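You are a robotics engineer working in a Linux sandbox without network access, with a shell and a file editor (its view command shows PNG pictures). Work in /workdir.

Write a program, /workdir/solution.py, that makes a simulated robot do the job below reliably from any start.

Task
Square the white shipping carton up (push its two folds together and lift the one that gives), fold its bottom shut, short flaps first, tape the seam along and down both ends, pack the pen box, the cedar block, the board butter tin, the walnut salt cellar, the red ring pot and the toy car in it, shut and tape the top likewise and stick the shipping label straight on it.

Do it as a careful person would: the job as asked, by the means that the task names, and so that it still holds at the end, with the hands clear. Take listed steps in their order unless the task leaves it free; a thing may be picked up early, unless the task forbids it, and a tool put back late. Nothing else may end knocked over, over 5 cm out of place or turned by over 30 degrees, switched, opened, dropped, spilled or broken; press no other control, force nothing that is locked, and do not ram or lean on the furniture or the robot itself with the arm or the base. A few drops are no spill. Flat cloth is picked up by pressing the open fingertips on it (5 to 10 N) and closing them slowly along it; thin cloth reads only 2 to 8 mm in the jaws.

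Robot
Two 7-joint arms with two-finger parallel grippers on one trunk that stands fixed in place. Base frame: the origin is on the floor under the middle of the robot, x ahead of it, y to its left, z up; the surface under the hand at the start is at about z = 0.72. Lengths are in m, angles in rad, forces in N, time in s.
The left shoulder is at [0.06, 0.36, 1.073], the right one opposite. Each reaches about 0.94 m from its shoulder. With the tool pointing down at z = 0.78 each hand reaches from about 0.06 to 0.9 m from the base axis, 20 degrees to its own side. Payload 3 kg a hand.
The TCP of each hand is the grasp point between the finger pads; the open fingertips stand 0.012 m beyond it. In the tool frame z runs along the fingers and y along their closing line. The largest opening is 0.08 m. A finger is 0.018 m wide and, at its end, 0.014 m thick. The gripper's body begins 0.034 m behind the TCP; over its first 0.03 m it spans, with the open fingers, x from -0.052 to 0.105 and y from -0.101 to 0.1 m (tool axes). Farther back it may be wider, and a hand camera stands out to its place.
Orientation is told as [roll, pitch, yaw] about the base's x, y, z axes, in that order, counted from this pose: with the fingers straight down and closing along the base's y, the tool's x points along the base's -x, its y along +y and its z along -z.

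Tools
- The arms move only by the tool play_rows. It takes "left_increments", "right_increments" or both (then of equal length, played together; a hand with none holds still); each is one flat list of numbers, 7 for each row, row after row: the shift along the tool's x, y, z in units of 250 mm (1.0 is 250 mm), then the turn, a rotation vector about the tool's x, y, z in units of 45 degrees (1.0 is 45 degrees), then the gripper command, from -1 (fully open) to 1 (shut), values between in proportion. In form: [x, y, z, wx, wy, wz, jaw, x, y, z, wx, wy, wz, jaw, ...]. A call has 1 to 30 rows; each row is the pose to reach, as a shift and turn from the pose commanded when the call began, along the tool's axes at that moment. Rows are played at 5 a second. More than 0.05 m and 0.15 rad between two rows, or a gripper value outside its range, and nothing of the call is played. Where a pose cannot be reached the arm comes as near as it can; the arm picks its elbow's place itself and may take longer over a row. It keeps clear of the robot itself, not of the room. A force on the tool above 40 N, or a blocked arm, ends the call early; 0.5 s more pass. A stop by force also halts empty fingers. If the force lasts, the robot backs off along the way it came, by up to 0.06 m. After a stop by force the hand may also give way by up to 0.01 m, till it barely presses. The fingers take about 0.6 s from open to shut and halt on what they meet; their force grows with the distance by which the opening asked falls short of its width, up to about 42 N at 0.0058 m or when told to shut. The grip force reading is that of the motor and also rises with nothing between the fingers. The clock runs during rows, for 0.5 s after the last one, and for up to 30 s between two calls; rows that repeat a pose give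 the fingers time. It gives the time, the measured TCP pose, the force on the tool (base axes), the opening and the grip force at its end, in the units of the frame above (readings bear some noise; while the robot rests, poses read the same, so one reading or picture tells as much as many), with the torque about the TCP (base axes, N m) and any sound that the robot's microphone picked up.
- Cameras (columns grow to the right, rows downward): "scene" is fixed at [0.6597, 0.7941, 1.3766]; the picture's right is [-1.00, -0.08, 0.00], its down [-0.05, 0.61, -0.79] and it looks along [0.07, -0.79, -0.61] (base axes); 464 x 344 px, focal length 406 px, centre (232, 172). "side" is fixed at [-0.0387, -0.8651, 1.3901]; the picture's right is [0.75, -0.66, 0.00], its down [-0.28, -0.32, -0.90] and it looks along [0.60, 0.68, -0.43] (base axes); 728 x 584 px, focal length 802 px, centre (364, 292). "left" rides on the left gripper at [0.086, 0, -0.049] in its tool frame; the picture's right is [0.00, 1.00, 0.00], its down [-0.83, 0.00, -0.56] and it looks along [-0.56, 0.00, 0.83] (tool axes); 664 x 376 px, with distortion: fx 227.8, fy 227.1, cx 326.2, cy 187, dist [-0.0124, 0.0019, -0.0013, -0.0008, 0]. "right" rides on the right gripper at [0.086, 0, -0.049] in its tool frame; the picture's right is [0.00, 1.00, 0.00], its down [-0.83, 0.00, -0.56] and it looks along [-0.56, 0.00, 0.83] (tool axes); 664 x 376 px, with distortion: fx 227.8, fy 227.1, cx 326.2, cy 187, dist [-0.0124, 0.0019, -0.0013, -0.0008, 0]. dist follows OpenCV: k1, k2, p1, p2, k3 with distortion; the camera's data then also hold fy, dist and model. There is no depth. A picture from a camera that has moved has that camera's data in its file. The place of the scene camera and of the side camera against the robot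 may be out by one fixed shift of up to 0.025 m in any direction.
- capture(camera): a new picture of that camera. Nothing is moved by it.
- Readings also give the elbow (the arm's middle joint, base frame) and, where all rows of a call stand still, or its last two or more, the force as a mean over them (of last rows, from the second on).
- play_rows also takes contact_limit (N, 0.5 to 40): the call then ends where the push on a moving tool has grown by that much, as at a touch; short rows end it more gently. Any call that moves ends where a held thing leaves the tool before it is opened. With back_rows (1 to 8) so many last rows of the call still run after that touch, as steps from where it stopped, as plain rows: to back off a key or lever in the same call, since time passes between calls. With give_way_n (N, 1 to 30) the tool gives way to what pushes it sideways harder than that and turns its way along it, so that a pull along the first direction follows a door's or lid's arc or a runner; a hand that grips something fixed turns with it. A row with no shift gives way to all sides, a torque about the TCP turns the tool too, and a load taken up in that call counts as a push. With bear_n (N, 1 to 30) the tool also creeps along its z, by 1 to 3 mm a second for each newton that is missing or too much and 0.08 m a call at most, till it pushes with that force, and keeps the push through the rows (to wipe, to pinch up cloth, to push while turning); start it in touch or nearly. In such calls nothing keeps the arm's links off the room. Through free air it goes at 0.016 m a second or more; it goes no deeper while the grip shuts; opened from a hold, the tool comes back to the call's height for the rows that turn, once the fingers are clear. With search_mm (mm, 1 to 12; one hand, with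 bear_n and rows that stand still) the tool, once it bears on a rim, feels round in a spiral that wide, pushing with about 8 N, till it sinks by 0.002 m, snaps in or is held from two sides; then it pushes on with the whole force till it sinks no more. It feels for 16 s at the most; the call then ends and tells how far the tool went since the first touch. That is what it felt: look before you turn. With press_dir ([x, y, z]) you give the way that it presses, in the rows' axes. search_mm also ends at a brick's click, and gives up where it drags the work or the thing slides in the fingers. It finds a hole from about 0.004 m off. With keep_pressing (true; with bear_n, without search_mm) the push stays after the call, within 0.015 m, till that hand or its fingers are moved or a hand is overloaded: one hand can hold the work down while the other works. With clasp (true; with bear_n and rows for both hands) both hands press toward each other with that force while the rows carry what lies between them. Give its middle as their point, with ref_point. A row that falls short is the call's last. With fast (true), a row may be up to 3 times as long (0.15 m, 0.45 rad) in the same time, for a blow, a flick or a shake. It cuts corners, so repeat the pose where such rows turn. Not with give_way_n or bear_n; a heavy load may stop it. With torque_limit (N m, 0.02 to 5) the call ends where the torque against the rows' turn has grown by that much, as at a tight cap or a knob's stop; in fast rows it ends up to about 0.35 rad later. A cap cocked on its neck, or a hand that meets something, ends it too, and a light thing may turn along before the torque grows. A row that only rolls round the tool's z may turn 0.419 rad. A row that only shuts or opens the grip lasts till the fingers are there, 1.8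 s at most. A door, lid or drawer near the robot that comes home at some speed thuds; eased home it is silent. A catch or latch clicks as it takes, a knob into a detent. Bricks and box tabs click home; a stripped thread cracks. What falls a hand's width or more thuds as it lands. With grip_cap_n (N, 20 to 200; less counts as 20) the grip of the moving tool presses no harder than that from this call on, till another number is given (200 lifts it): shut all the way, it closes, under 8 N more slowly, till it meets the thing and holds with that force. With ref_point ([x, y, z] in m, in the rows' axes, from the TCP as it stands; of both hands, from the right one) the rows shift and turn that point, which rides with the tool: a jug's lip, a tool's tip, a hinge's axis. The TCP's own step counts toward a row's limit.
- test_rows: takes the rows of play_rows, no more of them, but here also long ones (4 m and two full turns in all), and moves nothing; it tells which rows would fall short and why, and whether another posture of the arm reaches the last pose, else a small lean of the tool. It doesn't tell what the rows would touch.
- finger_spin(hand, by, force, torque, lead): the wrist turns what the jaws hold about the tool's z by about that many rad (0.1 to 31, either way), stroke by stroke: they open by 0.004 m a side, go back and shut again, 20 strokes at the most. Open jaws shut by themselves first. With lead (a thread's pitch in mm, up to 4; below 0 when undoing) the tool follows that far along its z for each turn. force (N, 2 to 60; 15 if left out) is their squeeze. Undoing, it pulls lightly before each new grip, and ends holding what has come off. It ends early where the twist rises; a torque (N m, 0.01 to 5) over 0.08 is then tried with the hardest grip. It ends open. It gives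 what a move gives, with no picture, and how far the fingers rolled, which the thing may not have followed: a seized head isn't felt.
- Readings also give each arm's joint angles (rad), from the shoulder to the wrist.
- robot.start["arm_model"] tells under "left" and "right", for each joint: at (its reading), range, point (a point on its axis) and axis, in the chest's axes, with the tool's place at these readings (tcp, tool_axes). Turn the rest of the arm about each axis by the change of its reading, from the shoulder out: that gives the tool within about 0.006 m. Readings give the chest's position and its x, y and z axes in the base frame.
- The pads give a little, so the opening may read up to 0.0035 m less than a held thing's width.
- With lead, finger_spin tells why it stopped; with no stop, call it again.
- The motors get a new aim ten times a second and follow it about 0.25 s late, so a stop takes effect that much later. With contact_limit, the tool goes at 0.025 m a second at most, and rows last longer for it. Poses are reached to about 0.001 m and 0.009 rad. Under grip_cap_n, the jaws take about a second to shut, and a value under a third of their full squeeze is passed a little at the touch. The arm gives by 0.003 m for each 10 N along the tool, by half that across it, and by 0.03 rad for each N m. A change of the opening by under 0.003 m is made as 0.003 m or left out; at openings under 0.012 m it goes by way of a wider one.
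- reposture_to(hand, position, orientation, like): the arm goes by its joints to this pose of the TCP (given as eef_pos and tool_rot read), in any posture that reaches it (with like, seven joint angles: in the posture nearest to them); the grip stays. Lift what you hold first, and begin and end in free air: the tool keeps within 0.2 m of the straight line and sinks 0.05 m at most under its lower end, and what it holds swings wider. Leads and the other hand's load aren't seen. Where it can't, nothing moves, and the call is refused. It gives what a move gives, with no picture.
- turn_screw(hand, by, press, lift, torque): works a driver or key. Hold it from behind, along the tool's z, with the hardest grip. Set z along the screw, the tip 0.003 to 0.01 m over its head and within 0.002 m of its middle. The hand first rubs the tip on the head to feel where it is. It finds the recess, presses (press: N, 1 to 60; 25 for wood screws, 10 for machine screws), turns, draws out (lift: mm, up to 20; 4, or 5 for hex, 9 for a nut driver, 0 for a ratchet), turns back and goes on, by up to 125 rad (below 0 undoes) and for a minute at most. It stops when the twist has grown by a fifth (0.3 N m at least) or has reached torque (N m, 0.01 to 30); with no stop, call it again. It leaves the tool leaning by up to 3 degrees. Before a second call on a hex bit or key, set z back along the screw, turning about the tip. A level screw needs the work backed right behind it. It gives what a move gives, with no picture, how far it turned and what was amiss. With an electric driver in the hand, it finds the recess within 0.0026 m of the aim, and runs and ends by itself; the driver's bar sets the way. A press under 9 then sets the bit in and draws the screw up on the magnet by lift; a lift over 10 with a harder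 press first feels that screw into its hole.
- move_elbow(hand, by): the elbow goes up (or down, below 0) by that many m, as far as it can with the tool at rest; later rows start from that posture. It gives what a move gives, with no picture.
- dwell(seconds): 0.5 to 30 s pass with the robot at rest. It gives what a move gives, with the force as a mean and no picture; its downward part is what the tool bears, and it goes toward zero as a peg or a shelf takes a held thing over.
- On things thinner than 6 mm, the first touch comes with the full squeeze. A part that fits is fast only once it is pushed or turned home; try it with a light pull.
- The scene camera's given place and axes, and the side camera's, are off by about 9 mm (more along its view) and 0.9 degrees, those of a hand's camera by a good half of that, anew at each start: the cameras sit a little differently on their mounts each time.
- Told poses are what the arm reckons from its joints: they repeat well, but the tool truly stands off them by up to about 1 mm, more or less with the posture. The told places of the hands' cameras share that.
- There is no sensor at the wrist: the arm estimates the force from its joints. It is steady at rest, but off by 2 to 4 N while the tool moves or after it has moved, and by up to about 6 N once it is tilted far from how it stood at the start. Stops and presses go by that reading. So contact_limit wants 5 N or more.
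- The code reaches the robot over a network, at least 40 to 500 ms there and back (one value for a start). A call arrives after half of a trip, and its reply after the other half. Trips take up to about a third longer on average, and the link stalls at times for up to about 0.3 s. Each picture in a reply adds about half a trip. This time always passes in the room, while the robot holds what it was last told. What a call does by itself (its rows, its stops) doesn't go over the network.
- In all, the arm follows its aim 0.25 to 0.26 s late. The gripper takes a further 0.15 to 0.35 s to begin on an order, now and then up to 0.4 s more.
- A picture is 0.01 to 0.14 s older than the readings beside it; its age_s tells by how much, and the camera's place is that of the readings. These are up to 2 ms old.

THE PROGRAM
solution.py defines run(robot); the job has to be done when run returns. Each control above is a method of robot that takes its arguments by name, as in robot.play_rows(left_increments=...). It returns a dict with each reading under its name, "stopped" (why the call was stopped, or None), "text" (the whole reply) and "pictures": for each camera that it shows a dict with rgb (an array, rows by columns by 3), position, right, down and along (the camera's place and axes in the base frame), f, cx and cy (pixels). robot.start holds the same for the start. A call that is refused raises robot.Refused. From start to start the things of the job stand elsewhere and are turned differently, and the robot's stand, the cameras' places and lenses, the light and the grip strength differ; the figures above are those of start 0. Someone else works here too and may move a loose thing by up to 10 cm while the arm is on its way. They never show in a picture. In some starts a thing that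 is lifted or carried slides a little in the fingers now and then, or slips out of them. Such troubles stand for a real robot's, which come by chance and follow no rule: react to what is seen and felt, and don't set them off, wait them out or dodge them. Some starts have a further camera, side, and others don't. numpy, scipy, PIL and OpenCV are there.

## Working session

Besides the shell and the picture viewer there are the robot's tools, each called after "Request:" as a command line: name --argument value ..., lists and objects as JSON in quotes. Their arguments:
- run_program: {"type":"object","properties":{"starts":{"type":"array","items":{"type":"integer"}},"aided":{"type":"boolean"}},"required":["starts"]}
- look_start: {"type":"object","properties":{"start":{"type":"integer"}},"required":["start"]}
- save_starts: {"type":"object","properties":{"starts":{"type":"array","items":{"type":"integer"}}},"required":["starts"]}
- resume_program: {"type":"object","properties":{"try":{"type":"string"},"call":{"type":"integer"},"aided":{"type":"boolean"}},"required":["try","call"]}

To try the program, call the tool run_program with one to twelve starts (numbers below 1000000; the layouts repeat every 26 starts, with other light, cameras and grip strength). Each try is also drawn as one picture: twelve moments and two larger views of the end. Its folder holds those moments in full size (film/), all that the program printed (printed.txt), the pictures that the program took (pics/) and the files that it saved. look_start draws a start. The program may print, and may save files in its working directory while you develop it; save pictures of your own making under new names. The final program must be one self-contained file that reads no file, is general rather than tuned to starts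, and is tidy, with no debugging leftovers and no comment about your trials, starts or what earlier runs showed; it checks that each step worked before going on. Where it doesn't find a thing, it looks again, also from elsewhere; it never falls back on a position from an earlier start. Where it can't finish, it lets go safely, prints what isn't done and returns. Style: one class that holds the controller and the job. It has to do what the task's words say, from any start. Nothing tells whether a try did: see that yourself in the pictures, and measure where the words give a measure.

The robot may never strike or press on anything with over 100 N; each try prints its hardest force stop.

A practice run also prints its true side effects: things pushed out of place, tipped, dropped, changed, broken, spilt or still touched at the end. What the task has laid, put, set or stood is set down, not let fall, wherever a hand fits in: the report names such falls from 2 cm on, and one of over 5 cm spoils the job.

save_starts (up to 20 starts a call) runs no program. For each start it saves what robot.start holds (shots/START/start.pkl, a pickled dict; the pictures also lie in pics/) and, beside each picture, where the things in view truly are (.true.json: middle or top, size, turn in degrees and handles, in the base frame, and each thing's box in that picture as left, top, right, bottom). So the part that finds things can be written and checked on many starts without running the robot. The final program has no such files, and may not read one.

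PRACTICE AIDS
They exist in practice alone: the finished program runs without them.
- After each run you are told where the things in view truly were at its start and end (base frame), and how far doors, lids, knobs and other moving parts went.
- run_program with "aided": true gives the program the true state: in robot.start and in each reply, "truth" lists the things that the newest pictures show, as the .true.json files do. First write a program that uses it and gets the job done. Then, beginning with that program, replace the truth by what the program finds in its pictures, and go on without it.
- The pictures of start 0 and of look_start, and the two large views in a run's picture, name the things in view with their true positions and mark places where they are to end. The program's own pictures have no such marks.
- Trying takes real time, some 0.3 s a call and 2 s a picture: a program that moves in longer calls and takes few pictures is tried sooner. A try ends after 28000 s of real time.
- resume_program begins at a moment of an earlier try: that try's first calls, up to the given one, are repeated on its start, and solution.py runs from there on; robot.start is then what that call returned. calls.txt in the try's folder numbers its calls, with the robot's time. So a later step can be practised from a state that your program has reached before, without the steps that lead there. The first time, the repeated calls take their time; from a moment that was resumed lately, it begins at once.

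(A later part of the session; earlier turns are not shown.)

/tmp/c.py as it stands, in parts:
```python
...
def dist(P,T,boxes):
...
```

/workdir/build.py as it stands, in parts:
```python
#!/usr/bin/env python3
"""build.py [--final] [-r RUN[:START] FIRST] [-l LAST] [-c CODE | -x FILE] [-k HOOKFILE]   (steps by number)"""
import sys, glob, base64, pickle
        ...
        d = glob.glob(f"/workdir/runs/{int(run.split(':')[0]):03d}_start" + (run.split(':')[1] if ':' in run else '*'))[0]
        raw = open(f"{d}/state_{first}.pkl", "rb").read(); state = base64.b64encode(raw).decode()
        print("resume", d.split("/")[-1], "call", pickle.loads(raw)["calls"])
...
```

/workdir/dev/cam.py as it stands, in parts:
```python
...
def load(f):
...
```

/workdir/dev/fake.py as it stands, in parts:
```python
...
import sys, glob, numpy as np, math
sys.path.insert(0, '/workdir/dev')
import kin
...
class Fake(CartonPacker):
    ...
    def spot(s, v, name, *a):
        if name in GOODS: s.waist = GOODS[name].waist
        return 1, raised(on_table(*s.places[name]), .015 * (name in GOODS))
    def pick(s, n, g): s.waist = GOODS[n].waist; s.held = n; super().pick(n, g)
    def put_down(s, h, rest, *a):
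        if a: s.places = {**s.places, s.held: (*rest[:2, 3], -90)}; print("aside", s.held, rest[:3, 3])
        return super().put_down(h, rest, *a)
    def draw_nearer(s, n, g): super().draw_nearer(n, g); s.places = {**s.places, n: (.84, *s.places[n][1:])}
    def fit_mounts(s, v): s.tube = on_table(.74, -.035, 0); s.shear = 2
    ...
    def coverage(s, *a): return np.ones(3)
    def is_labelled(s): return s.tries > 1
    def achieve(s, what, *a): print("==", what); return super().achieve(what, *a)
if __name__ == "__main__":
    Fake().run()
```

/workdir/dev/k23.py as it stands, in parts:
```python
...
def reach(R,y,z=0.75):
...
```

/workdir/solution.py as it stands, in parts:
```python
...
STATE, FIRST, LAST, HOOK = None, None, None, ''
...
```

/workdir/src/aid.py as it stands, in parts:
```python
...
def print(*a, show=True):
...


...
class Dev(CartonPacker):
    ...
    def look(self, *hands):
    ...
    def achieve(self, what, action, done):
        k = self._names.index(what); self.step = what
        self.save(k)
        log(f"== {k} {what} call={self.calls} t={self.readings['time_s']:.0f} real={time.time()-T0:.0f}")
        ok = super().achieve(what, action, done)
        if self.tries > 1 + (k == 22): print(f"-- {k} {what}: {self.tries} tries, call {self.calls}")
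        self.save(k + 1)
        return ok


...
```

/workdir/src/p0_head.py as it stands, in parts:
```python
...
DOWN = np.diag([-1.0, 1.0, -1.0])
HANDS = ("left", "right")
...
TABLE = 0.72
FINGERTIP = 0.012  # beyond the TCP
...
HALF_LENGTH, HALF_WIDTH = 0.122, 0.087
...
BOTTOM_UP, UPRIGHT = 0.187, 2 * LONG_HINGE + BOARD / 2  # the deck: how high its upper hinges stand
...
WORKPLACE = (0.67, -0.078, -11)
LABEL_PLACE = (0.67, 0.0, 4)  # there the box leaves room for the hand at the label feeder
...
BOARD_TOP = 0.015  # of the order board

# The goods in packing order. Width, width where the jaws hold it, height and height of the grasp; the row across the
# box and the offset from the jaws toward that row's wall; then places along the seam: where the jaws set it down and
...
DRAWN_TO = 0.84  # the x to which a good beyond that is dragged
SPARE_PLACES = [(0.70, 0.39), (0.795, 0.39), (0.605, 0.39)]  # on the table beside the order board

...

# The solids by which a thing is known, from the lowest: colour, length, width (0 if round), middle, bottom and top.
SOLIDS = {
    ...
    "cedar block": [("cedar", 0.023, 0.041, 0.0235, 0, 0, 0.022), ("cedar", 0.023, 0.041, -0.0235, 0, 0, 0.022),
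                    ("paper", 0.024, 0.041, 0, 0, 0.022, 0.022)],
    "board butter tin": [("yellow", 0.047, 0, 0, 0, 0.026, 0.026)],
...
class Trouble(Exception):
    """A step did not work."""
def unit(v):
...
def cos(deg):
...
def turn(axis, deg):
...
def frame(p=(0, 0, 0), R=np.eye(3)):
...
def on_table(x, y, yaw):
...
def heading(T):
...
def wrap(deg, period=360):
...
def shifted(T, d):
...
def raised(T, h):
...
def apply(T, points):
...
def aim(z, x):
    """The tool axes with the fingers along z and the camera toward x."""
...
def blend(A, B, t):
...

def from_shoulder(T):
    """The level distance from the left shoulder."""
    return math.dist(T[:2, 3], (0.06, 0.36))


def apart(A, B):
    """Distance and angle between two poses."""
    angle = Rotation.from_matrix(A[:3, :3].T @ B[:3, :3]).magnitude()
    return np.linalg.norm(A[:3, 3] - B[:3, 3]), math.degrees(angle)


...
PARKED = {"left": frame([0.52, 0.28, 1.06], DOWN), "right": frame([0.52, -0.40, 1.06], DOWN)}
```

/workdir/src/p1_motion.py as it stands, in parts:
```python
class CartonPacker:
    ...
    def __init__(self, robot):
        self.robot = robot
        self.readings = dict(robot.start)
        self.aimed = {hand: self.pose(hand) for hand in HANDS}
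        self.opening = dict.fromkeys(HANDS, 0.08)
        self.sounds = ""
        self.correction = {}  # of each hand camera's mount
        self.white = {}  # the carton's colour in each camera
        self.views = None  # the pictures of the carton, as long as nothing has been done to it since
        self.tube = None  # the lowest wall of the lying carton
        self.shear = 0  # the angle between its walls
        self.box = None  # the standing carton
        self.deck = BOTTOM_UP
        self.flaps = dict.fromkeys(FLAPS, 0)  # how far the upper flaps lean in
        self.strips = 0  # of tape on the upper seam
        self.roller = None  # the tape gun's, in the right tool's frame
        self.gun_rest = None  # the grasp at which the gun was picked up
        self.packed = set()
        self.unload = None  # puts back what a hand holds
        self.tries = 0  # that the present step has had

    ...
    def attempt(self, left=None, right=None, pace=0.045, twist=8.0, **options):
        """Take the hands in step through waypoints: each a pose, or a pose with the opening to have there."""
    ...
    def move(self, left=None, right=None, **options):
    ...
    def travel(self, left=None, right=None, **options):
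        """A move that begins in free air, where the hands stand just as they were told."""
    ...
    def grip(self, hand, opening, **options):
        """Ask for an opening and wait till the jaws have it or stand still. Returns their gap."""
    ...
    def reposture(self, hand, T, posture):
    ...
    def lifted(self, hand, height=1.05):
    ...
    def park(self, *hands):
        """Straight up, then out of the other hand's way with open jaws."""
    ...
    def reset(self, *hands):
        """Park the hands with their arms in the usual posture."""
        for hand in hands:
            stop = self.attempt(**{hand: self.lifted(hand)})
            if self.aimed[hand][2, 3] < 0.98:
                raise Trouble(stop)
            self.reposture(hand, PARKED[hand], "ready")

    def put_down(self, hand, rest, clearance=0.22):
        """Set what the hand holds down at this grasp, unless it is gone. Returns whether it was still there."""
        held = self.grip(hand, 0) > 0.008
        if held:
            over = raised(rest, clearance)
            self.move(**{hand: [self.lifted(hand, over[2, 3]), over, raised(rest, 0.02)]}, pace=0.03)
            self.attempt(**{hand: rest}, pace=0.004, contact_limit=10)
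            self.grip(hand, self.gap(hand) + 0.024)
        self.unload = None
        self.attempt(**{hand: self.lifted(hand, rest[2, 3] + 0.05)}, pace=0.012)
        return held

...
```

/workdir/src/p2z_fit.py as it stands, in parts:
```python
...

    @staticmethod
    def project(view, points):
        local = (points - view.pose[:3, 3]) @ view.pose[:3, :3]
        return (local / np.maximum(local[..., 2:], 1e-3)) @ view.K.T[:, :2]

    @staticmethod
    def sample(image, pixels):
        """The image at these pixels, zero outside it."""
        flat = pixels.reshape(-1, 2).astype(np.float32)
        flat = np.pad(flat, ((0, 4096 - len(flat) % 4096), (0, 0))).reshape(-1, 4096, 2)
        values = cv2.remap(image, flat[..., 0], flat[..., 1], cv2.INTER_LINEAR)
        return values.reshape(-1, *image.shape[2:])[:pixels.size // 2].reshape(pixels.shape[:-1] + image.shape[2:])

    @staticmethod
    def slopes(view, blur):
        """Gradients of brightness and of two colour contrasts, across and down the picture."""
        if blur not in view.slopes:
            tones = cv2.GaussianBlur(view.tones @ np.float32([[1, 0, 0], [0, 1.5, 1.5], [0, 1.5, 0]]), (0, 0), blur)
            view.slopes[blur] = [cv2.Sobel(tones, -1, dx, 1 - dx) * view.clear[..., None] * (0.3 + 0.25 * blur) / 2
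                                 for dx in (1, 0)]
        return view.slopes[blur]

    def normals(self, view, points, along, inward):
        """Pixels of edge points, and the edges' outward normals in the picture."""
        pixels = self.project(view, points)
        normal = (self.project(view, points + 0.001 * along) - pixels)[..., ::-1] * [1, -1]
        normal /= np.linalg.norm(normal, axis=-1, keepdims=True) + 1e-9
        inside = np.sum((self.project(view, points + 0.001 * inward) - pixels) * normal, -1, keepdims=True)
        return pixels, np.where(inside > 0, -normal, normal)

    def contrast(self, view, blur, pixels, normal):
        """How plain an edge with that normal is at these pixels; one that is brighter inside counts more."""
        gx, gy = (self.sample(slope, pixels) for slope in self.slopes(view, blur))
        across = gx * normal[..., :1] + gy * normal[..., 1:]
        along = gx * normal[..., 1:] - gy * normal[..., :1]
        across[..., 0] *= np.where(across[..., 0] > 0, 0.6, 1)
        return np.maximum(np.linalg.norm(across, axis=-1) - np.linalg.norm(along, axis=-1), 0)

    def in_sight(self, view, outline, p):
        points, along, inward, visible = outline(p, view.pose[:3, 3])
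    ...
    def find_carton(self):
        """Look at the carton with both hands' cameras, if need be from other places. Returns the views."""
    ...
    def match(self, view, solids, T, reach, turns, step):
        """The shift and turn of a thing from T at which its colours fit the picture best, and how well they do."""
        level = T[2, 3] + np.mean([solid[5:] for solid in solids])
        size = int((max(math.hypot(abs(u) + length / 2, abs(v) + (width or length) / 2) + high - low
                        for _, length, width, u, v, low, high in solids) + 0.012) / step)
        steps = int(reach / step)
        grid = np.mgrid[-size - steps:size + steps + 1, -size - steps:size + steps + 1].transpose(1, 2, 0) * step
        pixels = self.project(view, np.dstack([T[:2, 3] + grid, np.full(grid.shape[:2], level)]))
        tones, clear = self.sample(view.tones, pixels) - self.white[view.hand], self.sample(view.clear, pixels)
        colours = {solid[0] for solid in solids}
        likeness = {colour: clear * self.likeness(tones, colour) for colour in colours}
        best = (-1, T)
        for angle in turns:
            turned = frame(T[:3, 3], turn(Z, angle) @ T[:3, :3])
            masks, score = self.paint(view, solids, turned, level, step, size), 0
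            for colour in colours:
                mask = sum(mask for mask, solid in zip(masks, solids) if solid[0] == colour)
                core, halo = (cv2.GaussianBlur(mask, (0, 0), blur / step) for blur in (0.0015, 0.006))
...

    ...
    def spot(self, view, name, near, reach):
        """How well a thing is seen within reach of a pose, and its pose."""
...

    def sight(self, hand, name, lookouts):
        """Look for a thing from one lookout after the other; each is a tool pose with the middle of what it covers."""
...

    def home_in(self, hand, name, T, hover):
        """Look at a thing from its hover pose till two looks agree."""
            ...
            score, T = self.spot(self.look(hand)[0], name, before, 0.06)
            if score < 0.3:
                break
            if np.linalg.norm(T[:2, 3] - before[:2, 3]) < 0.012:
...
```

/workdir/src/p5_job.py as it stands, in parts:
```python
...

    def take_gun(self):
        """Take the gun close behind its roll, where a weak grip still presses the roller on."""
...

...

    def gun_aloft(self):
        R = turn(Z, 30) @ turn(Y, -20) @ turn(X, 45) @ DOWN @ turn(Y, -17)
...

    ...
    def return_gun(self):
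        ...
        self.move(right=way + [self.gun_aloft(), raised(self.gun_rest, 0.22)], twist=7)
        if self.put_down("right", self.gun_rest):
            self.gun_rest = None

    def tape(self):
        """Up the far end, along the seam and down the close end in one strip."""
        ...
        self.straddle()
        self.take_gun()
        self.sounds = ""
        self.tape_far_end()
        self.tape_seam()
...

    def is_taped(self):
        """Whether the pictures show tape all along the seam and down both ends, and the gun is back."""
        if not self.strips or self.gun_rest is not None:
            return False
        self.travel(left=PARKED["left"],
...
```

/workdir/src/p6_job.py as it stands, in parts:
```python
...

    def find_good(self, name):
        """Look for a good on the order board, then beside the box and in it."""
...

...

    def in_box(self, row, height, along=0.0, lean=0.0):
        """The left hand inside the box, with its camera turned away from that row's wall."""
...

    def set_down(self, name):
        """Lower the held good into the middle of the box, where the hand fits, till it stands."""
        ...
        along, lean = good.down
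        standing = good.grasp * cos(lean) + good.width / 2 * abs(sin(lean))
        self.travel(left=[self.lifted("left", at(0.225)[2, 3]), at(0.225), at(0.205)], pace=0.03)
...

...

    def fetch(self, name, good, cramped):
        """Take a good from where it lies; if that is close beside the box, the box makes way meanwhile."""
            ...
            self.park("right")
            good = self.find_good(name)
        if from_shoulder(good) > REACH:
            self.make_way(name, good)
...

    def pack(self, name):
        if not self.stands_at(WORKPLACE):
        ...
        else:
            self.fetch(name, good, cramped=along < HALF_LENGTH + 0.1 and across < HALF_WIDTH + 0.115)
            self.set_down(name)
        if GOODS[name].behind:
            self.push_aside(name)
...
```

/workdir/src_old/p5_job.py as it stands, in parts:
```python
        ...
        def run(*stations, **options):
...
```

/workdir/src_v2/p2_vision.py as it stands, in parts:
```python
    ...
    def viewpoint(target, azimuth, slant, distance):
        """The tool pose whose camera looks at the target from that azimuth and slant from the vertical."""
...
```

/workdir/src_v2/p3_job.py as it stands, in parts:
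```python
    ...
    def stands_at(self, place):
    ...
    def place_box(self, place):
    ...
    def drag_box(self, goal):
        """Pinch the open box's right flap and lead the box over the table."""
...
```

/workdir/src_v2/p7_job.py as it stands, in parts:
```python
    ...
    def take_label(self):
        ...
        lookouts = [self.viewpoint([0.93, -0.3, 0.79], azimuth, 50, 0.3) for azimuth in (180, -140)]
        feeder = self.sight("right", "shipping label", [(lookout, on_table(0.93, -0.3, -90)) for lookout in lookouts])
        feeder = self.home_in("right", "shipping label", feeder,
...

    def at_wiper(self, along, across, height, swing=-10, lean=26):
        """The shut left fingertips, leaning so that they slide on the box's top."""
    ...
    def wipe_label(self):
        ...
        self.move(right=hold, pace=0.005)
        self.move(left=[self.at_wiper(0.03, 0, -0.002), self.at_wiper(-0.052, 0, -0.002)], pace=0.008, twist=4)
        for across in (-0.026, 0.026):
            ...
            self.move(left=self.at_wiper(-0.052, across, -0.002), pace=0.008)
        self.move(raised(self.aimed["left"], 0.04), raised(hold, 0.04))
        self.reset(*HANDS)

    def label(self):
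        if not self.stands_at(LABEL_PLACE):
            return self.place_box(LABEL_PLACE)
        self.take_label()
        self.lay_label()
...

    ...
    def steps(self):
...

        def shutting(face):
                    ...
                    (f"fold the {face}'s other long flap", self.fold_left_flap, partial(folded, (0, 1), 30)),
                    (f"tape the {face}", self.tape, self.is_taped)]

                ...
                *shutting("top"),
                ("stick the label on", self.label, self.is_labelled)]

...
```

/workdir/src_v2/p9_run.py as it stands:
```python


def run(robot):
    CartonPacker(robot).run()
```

```bash
cd /workdir && cp -r src src_v3 && python3 - <<'E'
def edit(p, *pairs):
    s=open(p).read()
    for a,b in pairs:
        if isinstance(a,tuple):
            i=s.index(a[0]); j=s.index(a[1],i) if a[1] else len(s); s=s[:i]+b+s[j:]
        else:
            assert s.count(a)==1,(p,a,s.count(a)); s=s.replace(a,b)
    open(p,"w").write(s)

edit("src/p0_head.py",
 ('("paper", 0.024, 0.041, 0, 0, 0.022, 0.022)','(None, 0.024, 0.041, 0, 0, 0.022, 0.022)'),
 ("# The solids by which a thing is known, from the lowest: colour, length, width (0 if round), middle, bottom and top.",
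  "# The solids by which a thing is known, from the lowest: colour (None if it only hides others), length, width (0 if\n# round), middle, bottom and top."),
 (("# The goods in packing order.","SPARE_PLACES"),'''# The goods in packing order. Length, width, width where the jaws hold it, height and height of the grasp; the row
# across the box and the offset from the jaws toward that row's wall; then places along the seam: where the jaws set it
# down and where they get behind it, each with the hand's lean, and where it is pushed to.
Good = namedtuple("Good", "length width waist height grasp row offset down behind goal")
GOODS = {
    "pen box": Good(0.15, 0.04, 0.039, 0.024, 0.024, 1, -0.026, (-0.024, -9), (0.018, 0), -0.088),
    "cedar block": Good(0.07, 0.042, 0.042, 0.022, 0.02, 1, 0.008, (0.019, 1), (-0.026, -12), 0.094),
    "board butter tin": Good(0.054, 0.054, 0.053, 0.026, 0.025, 1, 0.004, (0.019, 1), (-0.03, -16), 0.048),
    "walnut salt cellar": Good(0.055, 0.055, 0.054, 0.035, 0.03, -1, 0.004, (0.019, 2), (-0.03, -16), 0.088),
    "red ring pot": Good(0.042, 0.042, 0.041, 0.032, 0.022, -1, 0.004, (0.012, -2), None, 0.012),
    "toy car": Good(0.084, 0.041, 0.026, 0.032, 0.02, 1, 0.002, (-0.026, -12), None, -0.026),
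}
SHOULDER = np.array([0.06, 0.36, 1.073])  # the left one
REACH = 0.84  # level from it, for taking a good
DRAWN_TO = 0.812  # the distance to which a good beyond that is dragged
'''),
 (("def from_shoulder(T):","def apart("),'''def from_shoulder(T):
    return math.dist(T[:2, 3], SHOULDER[:2])


def outward(T):
    return unit((T[:3, 3] - SHOULDER) * [1, 1, 0])


'''))

edit("src/p1_motion.py",
 ("        self.packed = set()\n","        self.packed = set()\n        self.wiped = False  # the label\n") if False else ("    def put_down(","    def put_down("),
 (('            self.reposture(hand, PARKED[hand], "ready")\n',"    def put_down("),'''            try:
                self.reposture(hand, PARKED[hand], "ready")
            except Trouble:
                self.attempt(**{hand: blend(self.aimed[hand], PARKED[hand], 0.25)})
                self.reposture(hand, PARKED[hand], "ready")

'''))

edit("src/p2z_fit.py",
 ("colours = {solid[0] for solid in solids}","colours = {solid[0] for solid in solids} - {None}"),
 (("    def sight(self","    def home_in("),'''    def sight(self, hand, names, lookouts):
        """The poses of things, of which the first has to be found. Looks from one lookout after the other till all
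        are plainly seen; each lookout is a tool pose with the middle of what it covers."""
        best = dict.fromkeys(names, (0.4, None))
        for lookout, area in lookouts:
            wanted = [name for name in names if best[name][0] < 0.55]
            if wanted:
                self.travel(**{hand: [self.lifted(hand, 0.97), (lookout, 0.08)]})
                view = self.look(hand)[0]
                best.update({name: max(best[name], self.spot(view, name, area, 0.24), key=lambda found: found[0])
                             for name in wanted})
        if best[names[0]][1] is None:
            raise Trouble(f"the {names[0]} cannot be found")
        return {name: T for name, (_, T) in best.items() if T is not None}

'''),
 ("            if score < 0.3:\n","            if score < 0.35:\n"))

edit("src/p5_job.py",
 (("    def take_gun(self):","    def gun_aloft("),'''    @staticmethod
    def at_gun(gun, forward=0.008):
        """The grasp close behind the gun's roll, where a weak grip still presses the roller on."""
        return gun @ frame([forward, 0, 0.029], DOWN @ turn(Y, -17))

    def find_gun(self):
        lookouts = [frame([0.70, -0.45, 1.0], DOWN), frame([0.62, -0.36, 1.08], DOWN),
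                    self.viewpoint([0.76, -0.46, TABLE], -110, 35, 0.36)]
        gun, = self.sight("right", ["tape gun"], [(lookout, on_table(0.75, -0.45, 0)) for lookout in lookouts]).values()
        return self.home_in("right", "tape gun", gun, lambda T: T @ frame([-0.01, 0, 0.21], DOWN))

    def take_gun(self, gun):
        if apart(gun, self.home_in("right", "tape gun", gun, lambda T: raised(self.at_gun(T, 0), 0.07)))[0] > 0.012:
            raise Trouble("the tape gun has moved")
        self.move(right=[(raised(self.at_gun(gun, 0), 0.05), 0.06), self.at_gun(gun, 0)], contact_limit=10)
        self.grip("right", 0.027)
        self.move(right=self.at_gun(gun), pace=0.002)
        if abs(self.grip("right", 0, grip_cap_n=200) - 0.022) > 0.003:
            raise Trouble("the jaws missed the tape gun's handle")
        self.gun_rest = self.aimed["right"] if self.gun_rest is None else self.gun_rest
        self.unload = partial(self.lay_gun_down, 0.05)
        self.move(right=raised(self.aimed["right"], 0.02), pace=0.004)

    def lay_gun_down(self, clearance=0.22):
        if self.put_down("right", self.gun_rest, clearance):
            self.gun_rest = None

    def restore_gun(self):
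        """Bring the gun back to its place after it has left the jaws elsewhere."""
        gun = self.find_gun()
        distance, angle = apart(self.at_gun(gun), self.gun_rest)
        if distance < 0.02 and angle < 8:
            self.gun_rest = None
        else:
            self.take_gun(gun)
            self.lay_gun_down(0.05)
        self.park("right")

'''),
 ('''        if self.put_down("right", self.gun_rest):
            self.gun_rest = None

    def tape(self):''','''        self.lay_gun_down()

    def tape(self):'''),
 ('''        self.take_gun()
        self.sounds = ""
''','''        self.take_gun(self.find_gun())
        self.move(right=raised(self.aimed["right"], 0.23), pace=0.025)
        self.roller, self.unload = frame(R=turn(Y, 17)) @ frame([-0.171, -0.0335, 0]), self.return_gun
        self.sounds = ""
'''),
 ("down both ends, and the gun is back.","down both ends."),
 ("        if not self.strips or self.gun_rest is not None:\n","        if not self.strips:\n"))

edit("src/p6_job.py",
 (("    def find_good(self","    def in_box("),'''    def find_goods(self, name):
        """Look for this good and the other unpacked ones: on the order board, then beside the box and in it."""
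        x, y = self.box[:2, 3]
        lookouts = [(frame([0.72, 0.22, 0.98], DOWN), (0.77, 0.22)),
                    (frame([0.62, 0.3, 1.05], DOWN), (0.74, 0.28)),
                    (frame([0.68, 0.14, 1.02], turn(Z, -50) @ DOWN), (0.72, 0.12)),
                    (frame([x + 0.03, y, 1.02], turn(Z, heading(self.box)) @ DOWN), (x, y)),
                    (frame([x - 0.03, y - 0.05, 1.0], turn(Z, heading(self.box) - 80) @ DOWN), (x, y))]
        return self.sight("left", [name] + [other for other in GOODS if other not in self.packed | {name}],
                          [(lookout, raised(on_table(*middle, -90), BOARD_TOP)) for lookout, middle in lookouts])

    @staticmethod
    def over_good(name, T, offset=None):
        """The left hand's grasp across a good at T; far from the shoulder it leans outward to reach."""
        good = GOODS[name]
        R = turn(Z, 55 * good.row + wrap(heading(T) - 90 + 35 * good.row, 180)) @ DOWN
        upright = frame(T[:3, 3] + (good.offset if offset is None else offset) * R[:, 0] + good.grasp * Z, R)
        lean = np.interp(from_shoulder(upright), [0.778, 0.81, 0.84], [0, 7, 15])
        return frame(upright[:3, 3], turn(np.cross(outward(upright), Z), lean) @ R)

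    @staticmethod
    def room(points, name, T):
        """How far the nearest of these points lies beside a good at T."""
        good, local = GOODS[name], np.abs(apply(np.linalg.inv(T), points)[:, :2])
        if good.length == good.width:
            return np.linalg.norm(local, axis=1).min() - good.width / 2
        return np.max(local - [good.length / 2, good.width / 2], 1).min()

    def fingers(self, name, T):
        """The corners of the open fingers on either side of a good at T."""
        half = GOODS[name].width / 2 + 0.008
        corners = itertools.product((-0.009, 0.009), (half, half + 0.018, -half, -half - 0.018), [-0.01])
        return apply(self.over_good(name, T), list(corners))

    def roomiest(self, name, places):
        """The fingers' room at a good, and its pose; a round one gets the heading that leaves them most."""
        others = [(other, T) for other, T in places.items() if other != name]
        liked = (0, -40, 40)[self.tries % 3] * GOODS[name].row
        turns = sorted(range(-90, 90, 15), key=lambda angle: abs(angle - liked))
        poses = [places[name] @ frame(R=turn(Z, angle)) for angle in turns] if GOODS[name].length == GOODS[name].width else [places[name]]
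        return max(((min([0.005] + [self.room(self.fingers(name, T), *other) for other in others]), T) for T in poses),
                   key=lambda choice: choice[0])

    def make_way(self, name, places):
        """Bring a good within reach and set aside what is in the way of that or of the fingers. Returns its pose."""
        for _ in GOODS:
            good = self.roomiest(name, places)[1]
            far, out = from_shoulder(self.over_good(name, good)) > REACH, outward(good)
            path = [good[:3, 3] + (DRAWN_TO - from_shoulder(good) + along) * out + across * GOODS[name].length * np.cross(Z, out)
                    for along in np.linspace(-0.07, 0.07, 9) for across in np.linspace(-0.5, 0.5, 9)]
            needed = path if far else self.fingers(name, good)
            in_the_way = [other for other in places if other != name and self.room(needed, other, places[other]) < 0]
            if in_the_way:
                self.set_aside(max(in_the_way, key=lambda other: self.roomiest(other, places)[0]), places)
            elif far:
                self.draw_nearer(name, good)
            else:
                return good
            places = self.find_goods(name)
        raise Trouble(f"the {name} cannot be got at")

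    def set_aside(self, name, places):
        spare = max((on_table(*place, -90) for place in SPARE_PLACES),
                    key=lambda T: min(0.09, *(math.dist(T[:2, 3], other[:2, 3]) for other in places.values())))
        self.pick(name, self.roomiest(name, places)[1])
        if not self.put_down("left", self.over_good(name, spare), 0.075):
            raise Trouble(f"the {name} has left the jaws")

    def draw_nearer(self, name, good):
        """Press the farther fingertip on a good that lies beyond reach and drag it toward the robot."""
        def touch(T, height, opening=0.08):
            across = np.cross(outward(T), Z)
            R = turn(across, np.interp(from_shoulder(T), [0.83, 0.875], [5, 13])) @ aim(-Z, across)
            pose = frame(T[:3, 3] + (GOODS[name].height + height) * Z - FINGERTIP * R[:, 2] + opening / 2 * R[:, 1], R)
            return shifted(pose, outward(T) * min(0.003, 0.833 - from_shoulder(pose))), opening

        good = self.home_in("left", name, good, lambda T: shifted(touch(T, 0.08)[0], -0.04 * outward(T)))
        self.move(left=touch(good, 0.04))
        self.move(left=touch(good, 0.008), contact_limit=10)
        self.move(left=touch(good, -0.005), pace=0.003)
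        nearer = shifted(good, (DRAWN_TO - from_shoulder(good)) * outward(good))
        self.move(left=touch(nearer, -0.005, 0.05), pace=0.004)
        self.move(left=raised(self.aimed["left"], 0.1))

    def pick(self, name, good):
        """Take a good and lift it over its neighbours. Returns how far it hangs below the grasp point."""
        good = self.home_in("left", name, good, lambda T: raised(self.over_good(name, T, 0), 0.06))
        grasp = self.over_good(name, good)
        self.move(left=raised(grasp, 0.035))
        self.grip("left", GOODS[name].width + 0.016)
        self.move(left=grasp, contact_limit=10)
        gap = self.grip("left", 0, grip_cap_n=20)
        if gap < 0.012 or abs(gap - GOODS[name].waist) > 0.004 * (1 + self.tries) ** 2:
            raise Trouble(f"the jaws missed the {name}")
        self.unload = partial(self.put_down, "left", grasp)
        self.move(left=raised(grasp, 0.02), pace=0.007)
        self.move(left=raised(grasp, 0.06), pace=0.02)
        return GOODS[name].grasp - GOODS[name].width / 2 * abs(grasp[2, 1])

'''),
 ("def set_down(self, name):","def set_down(self, name, hang):"),
 ("standing = good.grasp * cos(lean)","standing = hang * cos(lean)"),
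 (("    def fetch(self","    def pack("),'''    def fetch(self, name, places, cramped):
        """Take a good from where it lies; if that is close beside the box, the box makes way meanwhile."""
        if cramped:
            self.park("left")
            self.drag_box(shifted(self.box, -0.11 * self.box[:3, 1]))
            self.park("right")
            places = self.find_goods(name)
        hang = self.pick(name, self.make_way(name, places))
        if cramped:
            self.move(left=[self.lifted("left", 0.95), shifted(self.lifted("left", 0.95), 0.2 * Y)], pace=0.03)
            self.drag_box(on_table(*WORKPLACE))
            self.park("right")
        return hang

'''),
 ('''        good = self.find_good(name)
        along, across = np.abs(apply(np.linalg.inv(self.box), good[:3, 3])[:2])''','''        places = self.find_goods(name)
        along, across = np.abs(apply(np.linalg.inv(self.box), places[name][:3, 3])[:2])'''),
 ('''            self.fetch(name, good, cramped=along < HALF_LENGTH + 0.1 and across < HALF_WIDTH + 0.115)
            self.set_down(name)
''','''            cramped = along < HALF_LENGTH + 0.1 and across < HALF_WIDTH + 0.115
            self.set_down(name, self.fetch(name, places, cramped))
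'''))

edit("src/p7_job.py",
 ('''feeder = self.sight("right", "shipping label", [(lookout, on_table(0.93, -0.3, -90)) for lookout in lookouts])''',
  '''feeder, = self.sight("right", ["shipping label"], [(pose, on_table(0.93, -0.3, -90)) for pose in lookouts]).values()'''),
 (('''        self.move(left=[self.at_wiper(0.03, 0, -0.002)''','''        self.move(raised(self.aimed["left"], 0.04)'''),'''        for along, across in ((0.042, 0), (0.052, -0.026), (0.052, 0.026)):
            self.move(left=[(raised(self.aimed["left"], 0.014), 0), self.at_wiper(along, across, 0.01)], pace=0.02)
            self.move(left=self.at_wiper(along, across, -0.002), pace=0.004)
            self.move(left=self.at_wiper(-0.052, across, -0.002), pace=0.008)
        self.wiped = True
'''),
 ('''        if not self.stands_at(LABEL_PLACE):
            return self.place_box(LABEL_PLACE)
''',''),
 ('''(f"tape the {face}", self.tape, self.is_taped)]''','''(f"tape the {face}", self.tape, self.is_taped),
                    (f"put the tape gun back after the {face}", self.restore_gun, lambda: self.gun_rest is None)]'''),
 ('''                ("stick the label on", self.label, self.is_labelled)]''','''                ("set the box right for the label", partial(self.place_box, LABEL_PLACE), partial(self.stands_at, LABEL_PLACE)),
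                ("stick the label on", self.label, self.is_labelled),
                ("wipe the label down", self.wipe_label, lambda: self.wiped)]'''))
E
grep -n "self.packed = set" src/*.py; sed -i 's/^        self.packed = set()$/        self.packed = set()\n        self.wiped = False  # the label/' src/p1_motion.py src/p0_head.py; sed -i 's/if self.tries > 1 + (k == 22):/if self.tries > 1:/' src/aid.py; grep -n "wiped" src/*.py
```

```text
src/p1_motion.py:21:        self.packed = set()
src/p1_motion.py:22:        self.wiped = False  # the label
src/p7_job.py:52:        self.wiped = True
src/p7_job.py:100:                ("wipe the label down", self.wipe_label, lambda: self.wiped)]
```

```bash
cd /workdir && sed -i 's/            self.lay_gun_down(0.05)$/            self.lay_gun_down(0.1)/' src/p5_job.py && python3 - <<'E'
s=open("build.py").read()
s=s.replace('''open(f"{d}/state_{first}.pkl", "rb")''','''open(f"{d}/state_{a[a.index('-s') + 1] if '-s' in a else first}.pkl", "rb")''')
open("build.py","w").write(s)
s=open("dev/fake.py").read()
s=s.replace("s.held = n; super().pick(n, g)","s.held = n; print('  pick', n, round(heading(g)), 'lean', round(math.degrees(math.acos(-s.over_good(n, g)[2, 2])), 1)); return super().pick(n, g)")
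s=s.replace("        if a: s.places","        if h == 'left': s.places")
s=s.replace("s.places = {**s.places, n: (.84, *s.places[n][1:])}","print('  drag', n); s.places = {**s.places, n: (*(g[:2, 3] + (DRAWN_TO - from_shoulder(g)) * outward(g)[:2]), s.places[n][2])}")
s=s.replace("return 1, raised(on_table(*s.places[name]), .015 * (name in GOODS))","p = s.places[name]\n        if name in GOODS and GOODS[name].length == GOODS[name].width: p = (*p[:2], heading(a[0]))\n        return 1, raised(on_table(*p), .015 * (name in GOODS))")
s=s.replace("def is_labelled(s): return s.tries > 1","def is_labelled(s): return s.tries > 0")
s=s[:s.index('if __name__')]+'''if __name__ == "__main__":
    if len(sys.argv) == 1: Fake().run()
    import json
    for n in sys.argv[1:]:
        f = Fake(); f.places = dict(f.places); f.tube = f.box = on_table(*WORKPLACE); f.deck = UPRIGHT; print("layout", n)
        for p in glob.glob(f"/workdir/shots/{n}/pics/*.true.json"):
            d = json.load(open(p))
            for t in d if isinstance(d, list) else d["things"]:
                if t["name"] in GOODS: f.places[t["name"]] = (*t["centre"][:2], t["yaw"])
        f.reset(*HANDS)
        for name in GOODS: f.find_carton(); f.pack(name)
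'''
open("dev/fake.py","w").write(s)
E
python3 dev/fake.py | cut -c1-200 | grep -v "^==" ; python3 dev/fake.py 9 3 6 8 1 | cut -c1-200 | grep -v tight
```

```text
tight right [ 0.57  0.16 -0.08  1.92  0.01  1.06  2.05] ['place_box:837', 'drag_box:842']
tight right [ 0.67  0.2  -0.18  1.97  0.04  0.97  2.04] ['place_box:837', 'drag_box:843']
  pick board butter tin -90 lean 3.8
aside board butter tin [0.7   0.386 0.745]
  pick walnut salt cellar -90 lean 5.7
aside walnut salt cellar [0.795 0.394 0.75 ]
  drag pen box
  pick pen box -93 lean 6.9
  pick cedar block -97 lean 0.0
  pick board butter tin -90 lean 0.0
  pick walnut salt cellar -90 lean 0.0
  pick red ring pot -90 lean 0.0
  pick toy car -90 lean 0.0
The job is done.
layout 9
  pick pen box -89 lean 13.3
  pick cedar block -93 lean 0.0
  pick board butter tin -90 lean 0.0
  pick walnut salt cellar -90 lean 0.0
  pick red ring pot -90 lean 0.0
  pick toy car -86 lean 0.0
layout 3
  pick board butter tin -90 lean 0.3
aside board butter tin [0.7   0.386 0.745]
  pick walnut salt cellar -90 lean 0.9
aside walnut salt cellar [0.795 0.394 0.75 ]
  drag pen box
  pick pen box -97 lean 7.2
  pick cedar block -101 lean 0.0
  pick board butter tin -90 lean 0.0
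  pick walnut salt cellar -90 lean 0.0
  pick red ring pot -90 lean 0.0
  pick toy car -94 lean 0.0
layout 6
  pick pen box -94 lean 7.3
  pick cedar block -98 lean 0.0
  pick board butter tin -90 lean 0.0
  pick walnut salt cellar -90 lean 0.0
  pick red ring pot -90 lean 0.0
  pick toy car -91 lean 0.0
layout 8
  pick board butter tin -90 lean 3.6
aside board butter tin [0.7   0.386 0.745]
  pick walnut salt cellar -90 lean 4.0
aside walnut salt cellar [0.795 0.394 0.75 ]
  drag pen box
  pick pen box -97 lean 7.3
  pick cedar block -101 lean 0.0
  pick board butter tin -90 lean 0.0
  pick walnut salt cellar -90 lean 0.0
  pick red ring pot -90 lean 0.0
  pick toy car -94 lean 0.0
layout 1
  pick board butter tin -90 lean 2.2
aside board butter tin [0.7   0.386 0.745]
  pick walnut salt cellar -90 lean 5.4
aside walnut salt cellar [0.795 0.394 0.75 ]
  drag pen box
  pick pen box -89 lean 6.6
  pick cedar block -93 lean 0.0
  pick board butter tin -90 lean 0.0
  pick walnut salt cellar -90 lean 0.0
  pick red ring pot -90 lean 0.0
  pick toy car -86 lean 0.0
```

```bash
cd /workdir
python3 build.py -r 64:7 11 -s 10 -l 12
```

```text
resume 064_start7 call 212
```

Request:
resume_program --try "064_start7" --call 212 --aided true

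```text
start 7: the program ran to its end; ended at 531 s after 71 calls; force stops 0; side effects: none; picture: runs/066_start7/film.png
truly, at the start (base frame, m): white shipping carton middle [0.69, -0.063, 0.722], turned -90.0 degrees; pen box middle [0.887, 0.225, 0.747], turned -89.0 degrees; white shipping carton inside top [0.645, -0.062, 0.808], turned -90.0 degrees; cedar block middle [0.72, 0.181, 0.746], turned -93.0 degrees; board butter tin middle [0.805, 0.273, 0.748], turned -90.0 degrees; walnut salt cellar middle [0.805, 0.179, 0.753], turned -90.0 degrees; red ring pot middle [0.72, 0.275, 0.752], turned -90.0 degrees; toy car middle [0.645, 0.225, 0.752], turned -86.0 degrees; shipping label middle [0.949, -0.26, 0.795], turned -87.0 degrees; white shipping carton back bottom flap middle [0.595, -0.232, 0.732], turned to 0.0 degrees (shut 90.0, open 0.0); white shipping carton front bottom flap middle [0.596, -0.062, 0.722], turned to 0.0 degrees (shut 90.0, open 0.0); white shipping carton right bottom flap middle [0.599, -0.267, 0.725], turned to -0.0 degrees (shut 90.0, open 0.0); white shipping carton left bottom flap middle [0.6, -0.027, 0.729], turned to 0.0 degrees (shut 90.0, open 0.0); white shipping carton back wall middle [0.689, -0.232, 0.732], turned to 178.0 degrees (shut 90.0, open 0.0); white shipping carton right wall middle [0.689, -0.268, 0.725], turned to 2.0 degrees (shut 90.0, open 0.0); white shipping carton left wall middle [0.69, -0.027, 0.729], turned to 2.0 degrees (shut 90.0, open 0.0)
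truly, at the end (base frame, m): white shipping carton middle [0.652, -0.162, 0.772], turned 169.0 degrees; pen box middle [0.596, -0.069, 0.739], turned -78.0 degrees; white shipping carton inside top [0.669, -0.076, 0.728], turned 169.0 degrees; cedar block middle [0.761, -0.064, 0.738], turned -100.0 degrees; board butter tin middle [0.805, 0.273, 0.748], turned -90.0 degrees; walnut salt cellar middle [0.805, 0.179, 0.753], turned -90.0 degrees; red ring pot middle [0.72, 0.275, 0.752], turned -90.0 degrees; toy car middle [0.645, 0.225, 0.752], turned -86.0 degrees; shipping label middle [0.949, -0.26, 0.795], turned -87.0 degrees; white shipping carton front top flap middle [0.653, -0.161, 0.866], turned to 0.8 degrees (shut 90.0, open 0.0); white shipping carton back top flap middle [0.685, 0.009, 0.866], turned to 0.4 degrees (shut 90.0, open 0.0); white shipping carton right top flap middle [0.549, -0.053, 0.862], turned to -0.0 degrees (shut 90.0, open 0.0); red tape gun middle [0.743, -0.456, 0.749], turned -1.0 degrees; order board middle [0.765, 0.225, 0.727], turned -90.0 degrees; white shipping carton back wall middle [0.685, 0.009, 0.772], turned to 90.1 degrees (shut 90.0, open 0.0); white shipping carton right wall middle [0.549, -0.053, 0.772], turned to 89.9 degrees (shut 90.0, open 0.0)
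truly, parts that move: white shipping carton back bottom flap turns from 90 (shut) to 0 (open) degrees: 0 at the start, -0.2 to 90.3 on the way, 90.1 at the end; white shipping carton front bottom flap turns from 90 (shut) to 0 (open) degrees: 0 at the start, -0.8 to 90.3 on the way, 90.1 at the end; white shipping carton right bottom flap turns from 90 (shut) to 0 (open) degrees: -0 at the start, -0 to 124 on the way, 89.9 at the end; white shipping carton left bottom flap turns from 90 (shut) to 0 (open) degrees: 0 at the start, -0.1 to 123.6 on the way, 89.9 at the end; white shipping carton back wall turns from 90 (shut) to 0 (open) degrees: 178 at the start, 45 to 178 on the way, 90.1 at the end; white shipping carton right wall turns from 90 (shut) to 0 (open) degrees: 2 at the start, 2 to 135 on the way, 89.9 at the end; white shipping carton left wall turns from 90 (shut) to 0 (open) degrees: 2 at the start, 2 to 91.1 on the way, 89.9 at the end; white shipping carton back top flap turns from 90 (shut) to 0 (open) degrees: 0 at the start, 0 to 0.6 on the way, 0.4 at the end
The job is done.
== end call=283 t=531 real=140
```

```bash
cd /workdir && awk '/^== 11 /,/^== 12 /' runs/066_start7/log.txt | grep -E "pick|set_down|true|STOP" | cut -c1-150; python3 build.py
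```

```text
   true [ 0.671 -0.078] -11 [0.8, 0.0, 0.4, -0.0] 
[225 424s] pick:1201 | l [0.886,0.252,0.794] e[0.8,0.2,0.4] F[-1,-2,1] g0.0799 
[226 426s] pick:1202 | l [0.886,0.252,0.794] e[0.4,-0.3,0.3] F[1,-1,1] g0.0560 
[227 428s] pick:1203 | l [0.886,0.252,0.759] e[0.2,-0.1,0.3] F[1,-3,0] g0.0560 
[228 429s] pick:1204 | l [0.886,0.252,0.759] e[0.2,-0.2,0.3] F[0,-3,0] g0.0412 
[229 430s] pick:1204 | l [0.886,0.252,0.759] e[0.2,-0.2,0.3] F[0,-3,0] g0.0412 
[230 432s] pick:1208 | l [0.886,0.252,0.779] e[0.0,0.2,-0.1] F[0,-3,-1] g0.0412 
[231 432s] pick:1209 | l [0.886,0.252,0.818] e[-0.0,-0.4,-0.6] F[0,-1,-2] g0.0412 
[232 437s] set_down:1221 | l [0.676,-0.053,0.934] e[-0.0,-0.5,1.5] F[0,-1,1] g0.0410 
[233 444s] set_down:1222 | l [0.653,-0.048,0.764] e[0.2,-0.2,0.1] F[-1,-3,1] g0.0410 
[234 446s] set_down:1223 | l [0.653,-0.048,0.754] e[0.0,0.0,0.0] F[0,-2,1] g0.0410 
   STOP 234 stopped in row 1 (left hand): the force on the tool changed by as much as was asked; the commanded pose now lies on the row's line, as far
[235 447s] set_down:1224 | l [0.653,-0.048,0.754] e[0.0,0.0,0.0] F[0,-2,1] g0.0410 
[236 448s] set_down:1228 | l [0.653,-0.048,0.754] e[0.0,0.0,0.0] F[0,-2,1] g0.0490 
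[237 449s] set_down:1231 | l [0.663,-0.05,0.773] e[0.4,0.4,-0.4] F[0,-2,0] g0.0571 
   true [ 0.667 -0.076] -11 [0.8, -0.8, 0.4, -0.0] box [-0.073,-0.007,0.019] y-78.0 t0
```

```bash
cd /workdir && cat > dev/ed.py <<'E'
def edit(p, *pairs):
    p="/workdir/src/"+p; s=open(p).read()
    for a,b in pairs:
        if isinstance(a,tuple):
            i=s.index(a[0]); j=s.index(a[1],i) if a[1] else len(s); s=s[:i]+b+s[j:]
        else:
            assert s.count(a)==1,(p,a,s.count(a)); s=s.replace(a,b)
    open(p,"w").write(s)
E
python3 - <<'E'
import sys; sys.path.insert(0,'/workdir/dev')
from ed import edit
edit("p6_job.py",
 (" Returns how far it hangs below the grasp point.",""),
 ("        return GOODS[name].grasp - GOODS[name].width / 2 * abs(grasp[2, 1])\n",""),
 ("def set_down(self, name, hang):","def set_down(self, name):"),
 ("standing = hang * cos(lean)","standing = good.grasp * cos(lean)"),
 ("        hang = self.pick(name, self.make_way","        self.pick(name, self.make_way"),
 ("        return hang\n",""),
 ('''            cramped = along < HALF_LENGTH + 0.1 and across < HALF_WIDTH + 0.115
            self.set_down(name, self.fetch(name, places, cramped))
''','''            self.fetch(name, places, cramped=along < HALF_LENGTH + 0.1 and across < HALF_WIDTH + 0.115)
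            self.set_down(name)
'''))
E
python3 dev/fake.py | tail -1; python3 build.py
```

```text
The job is done.
```

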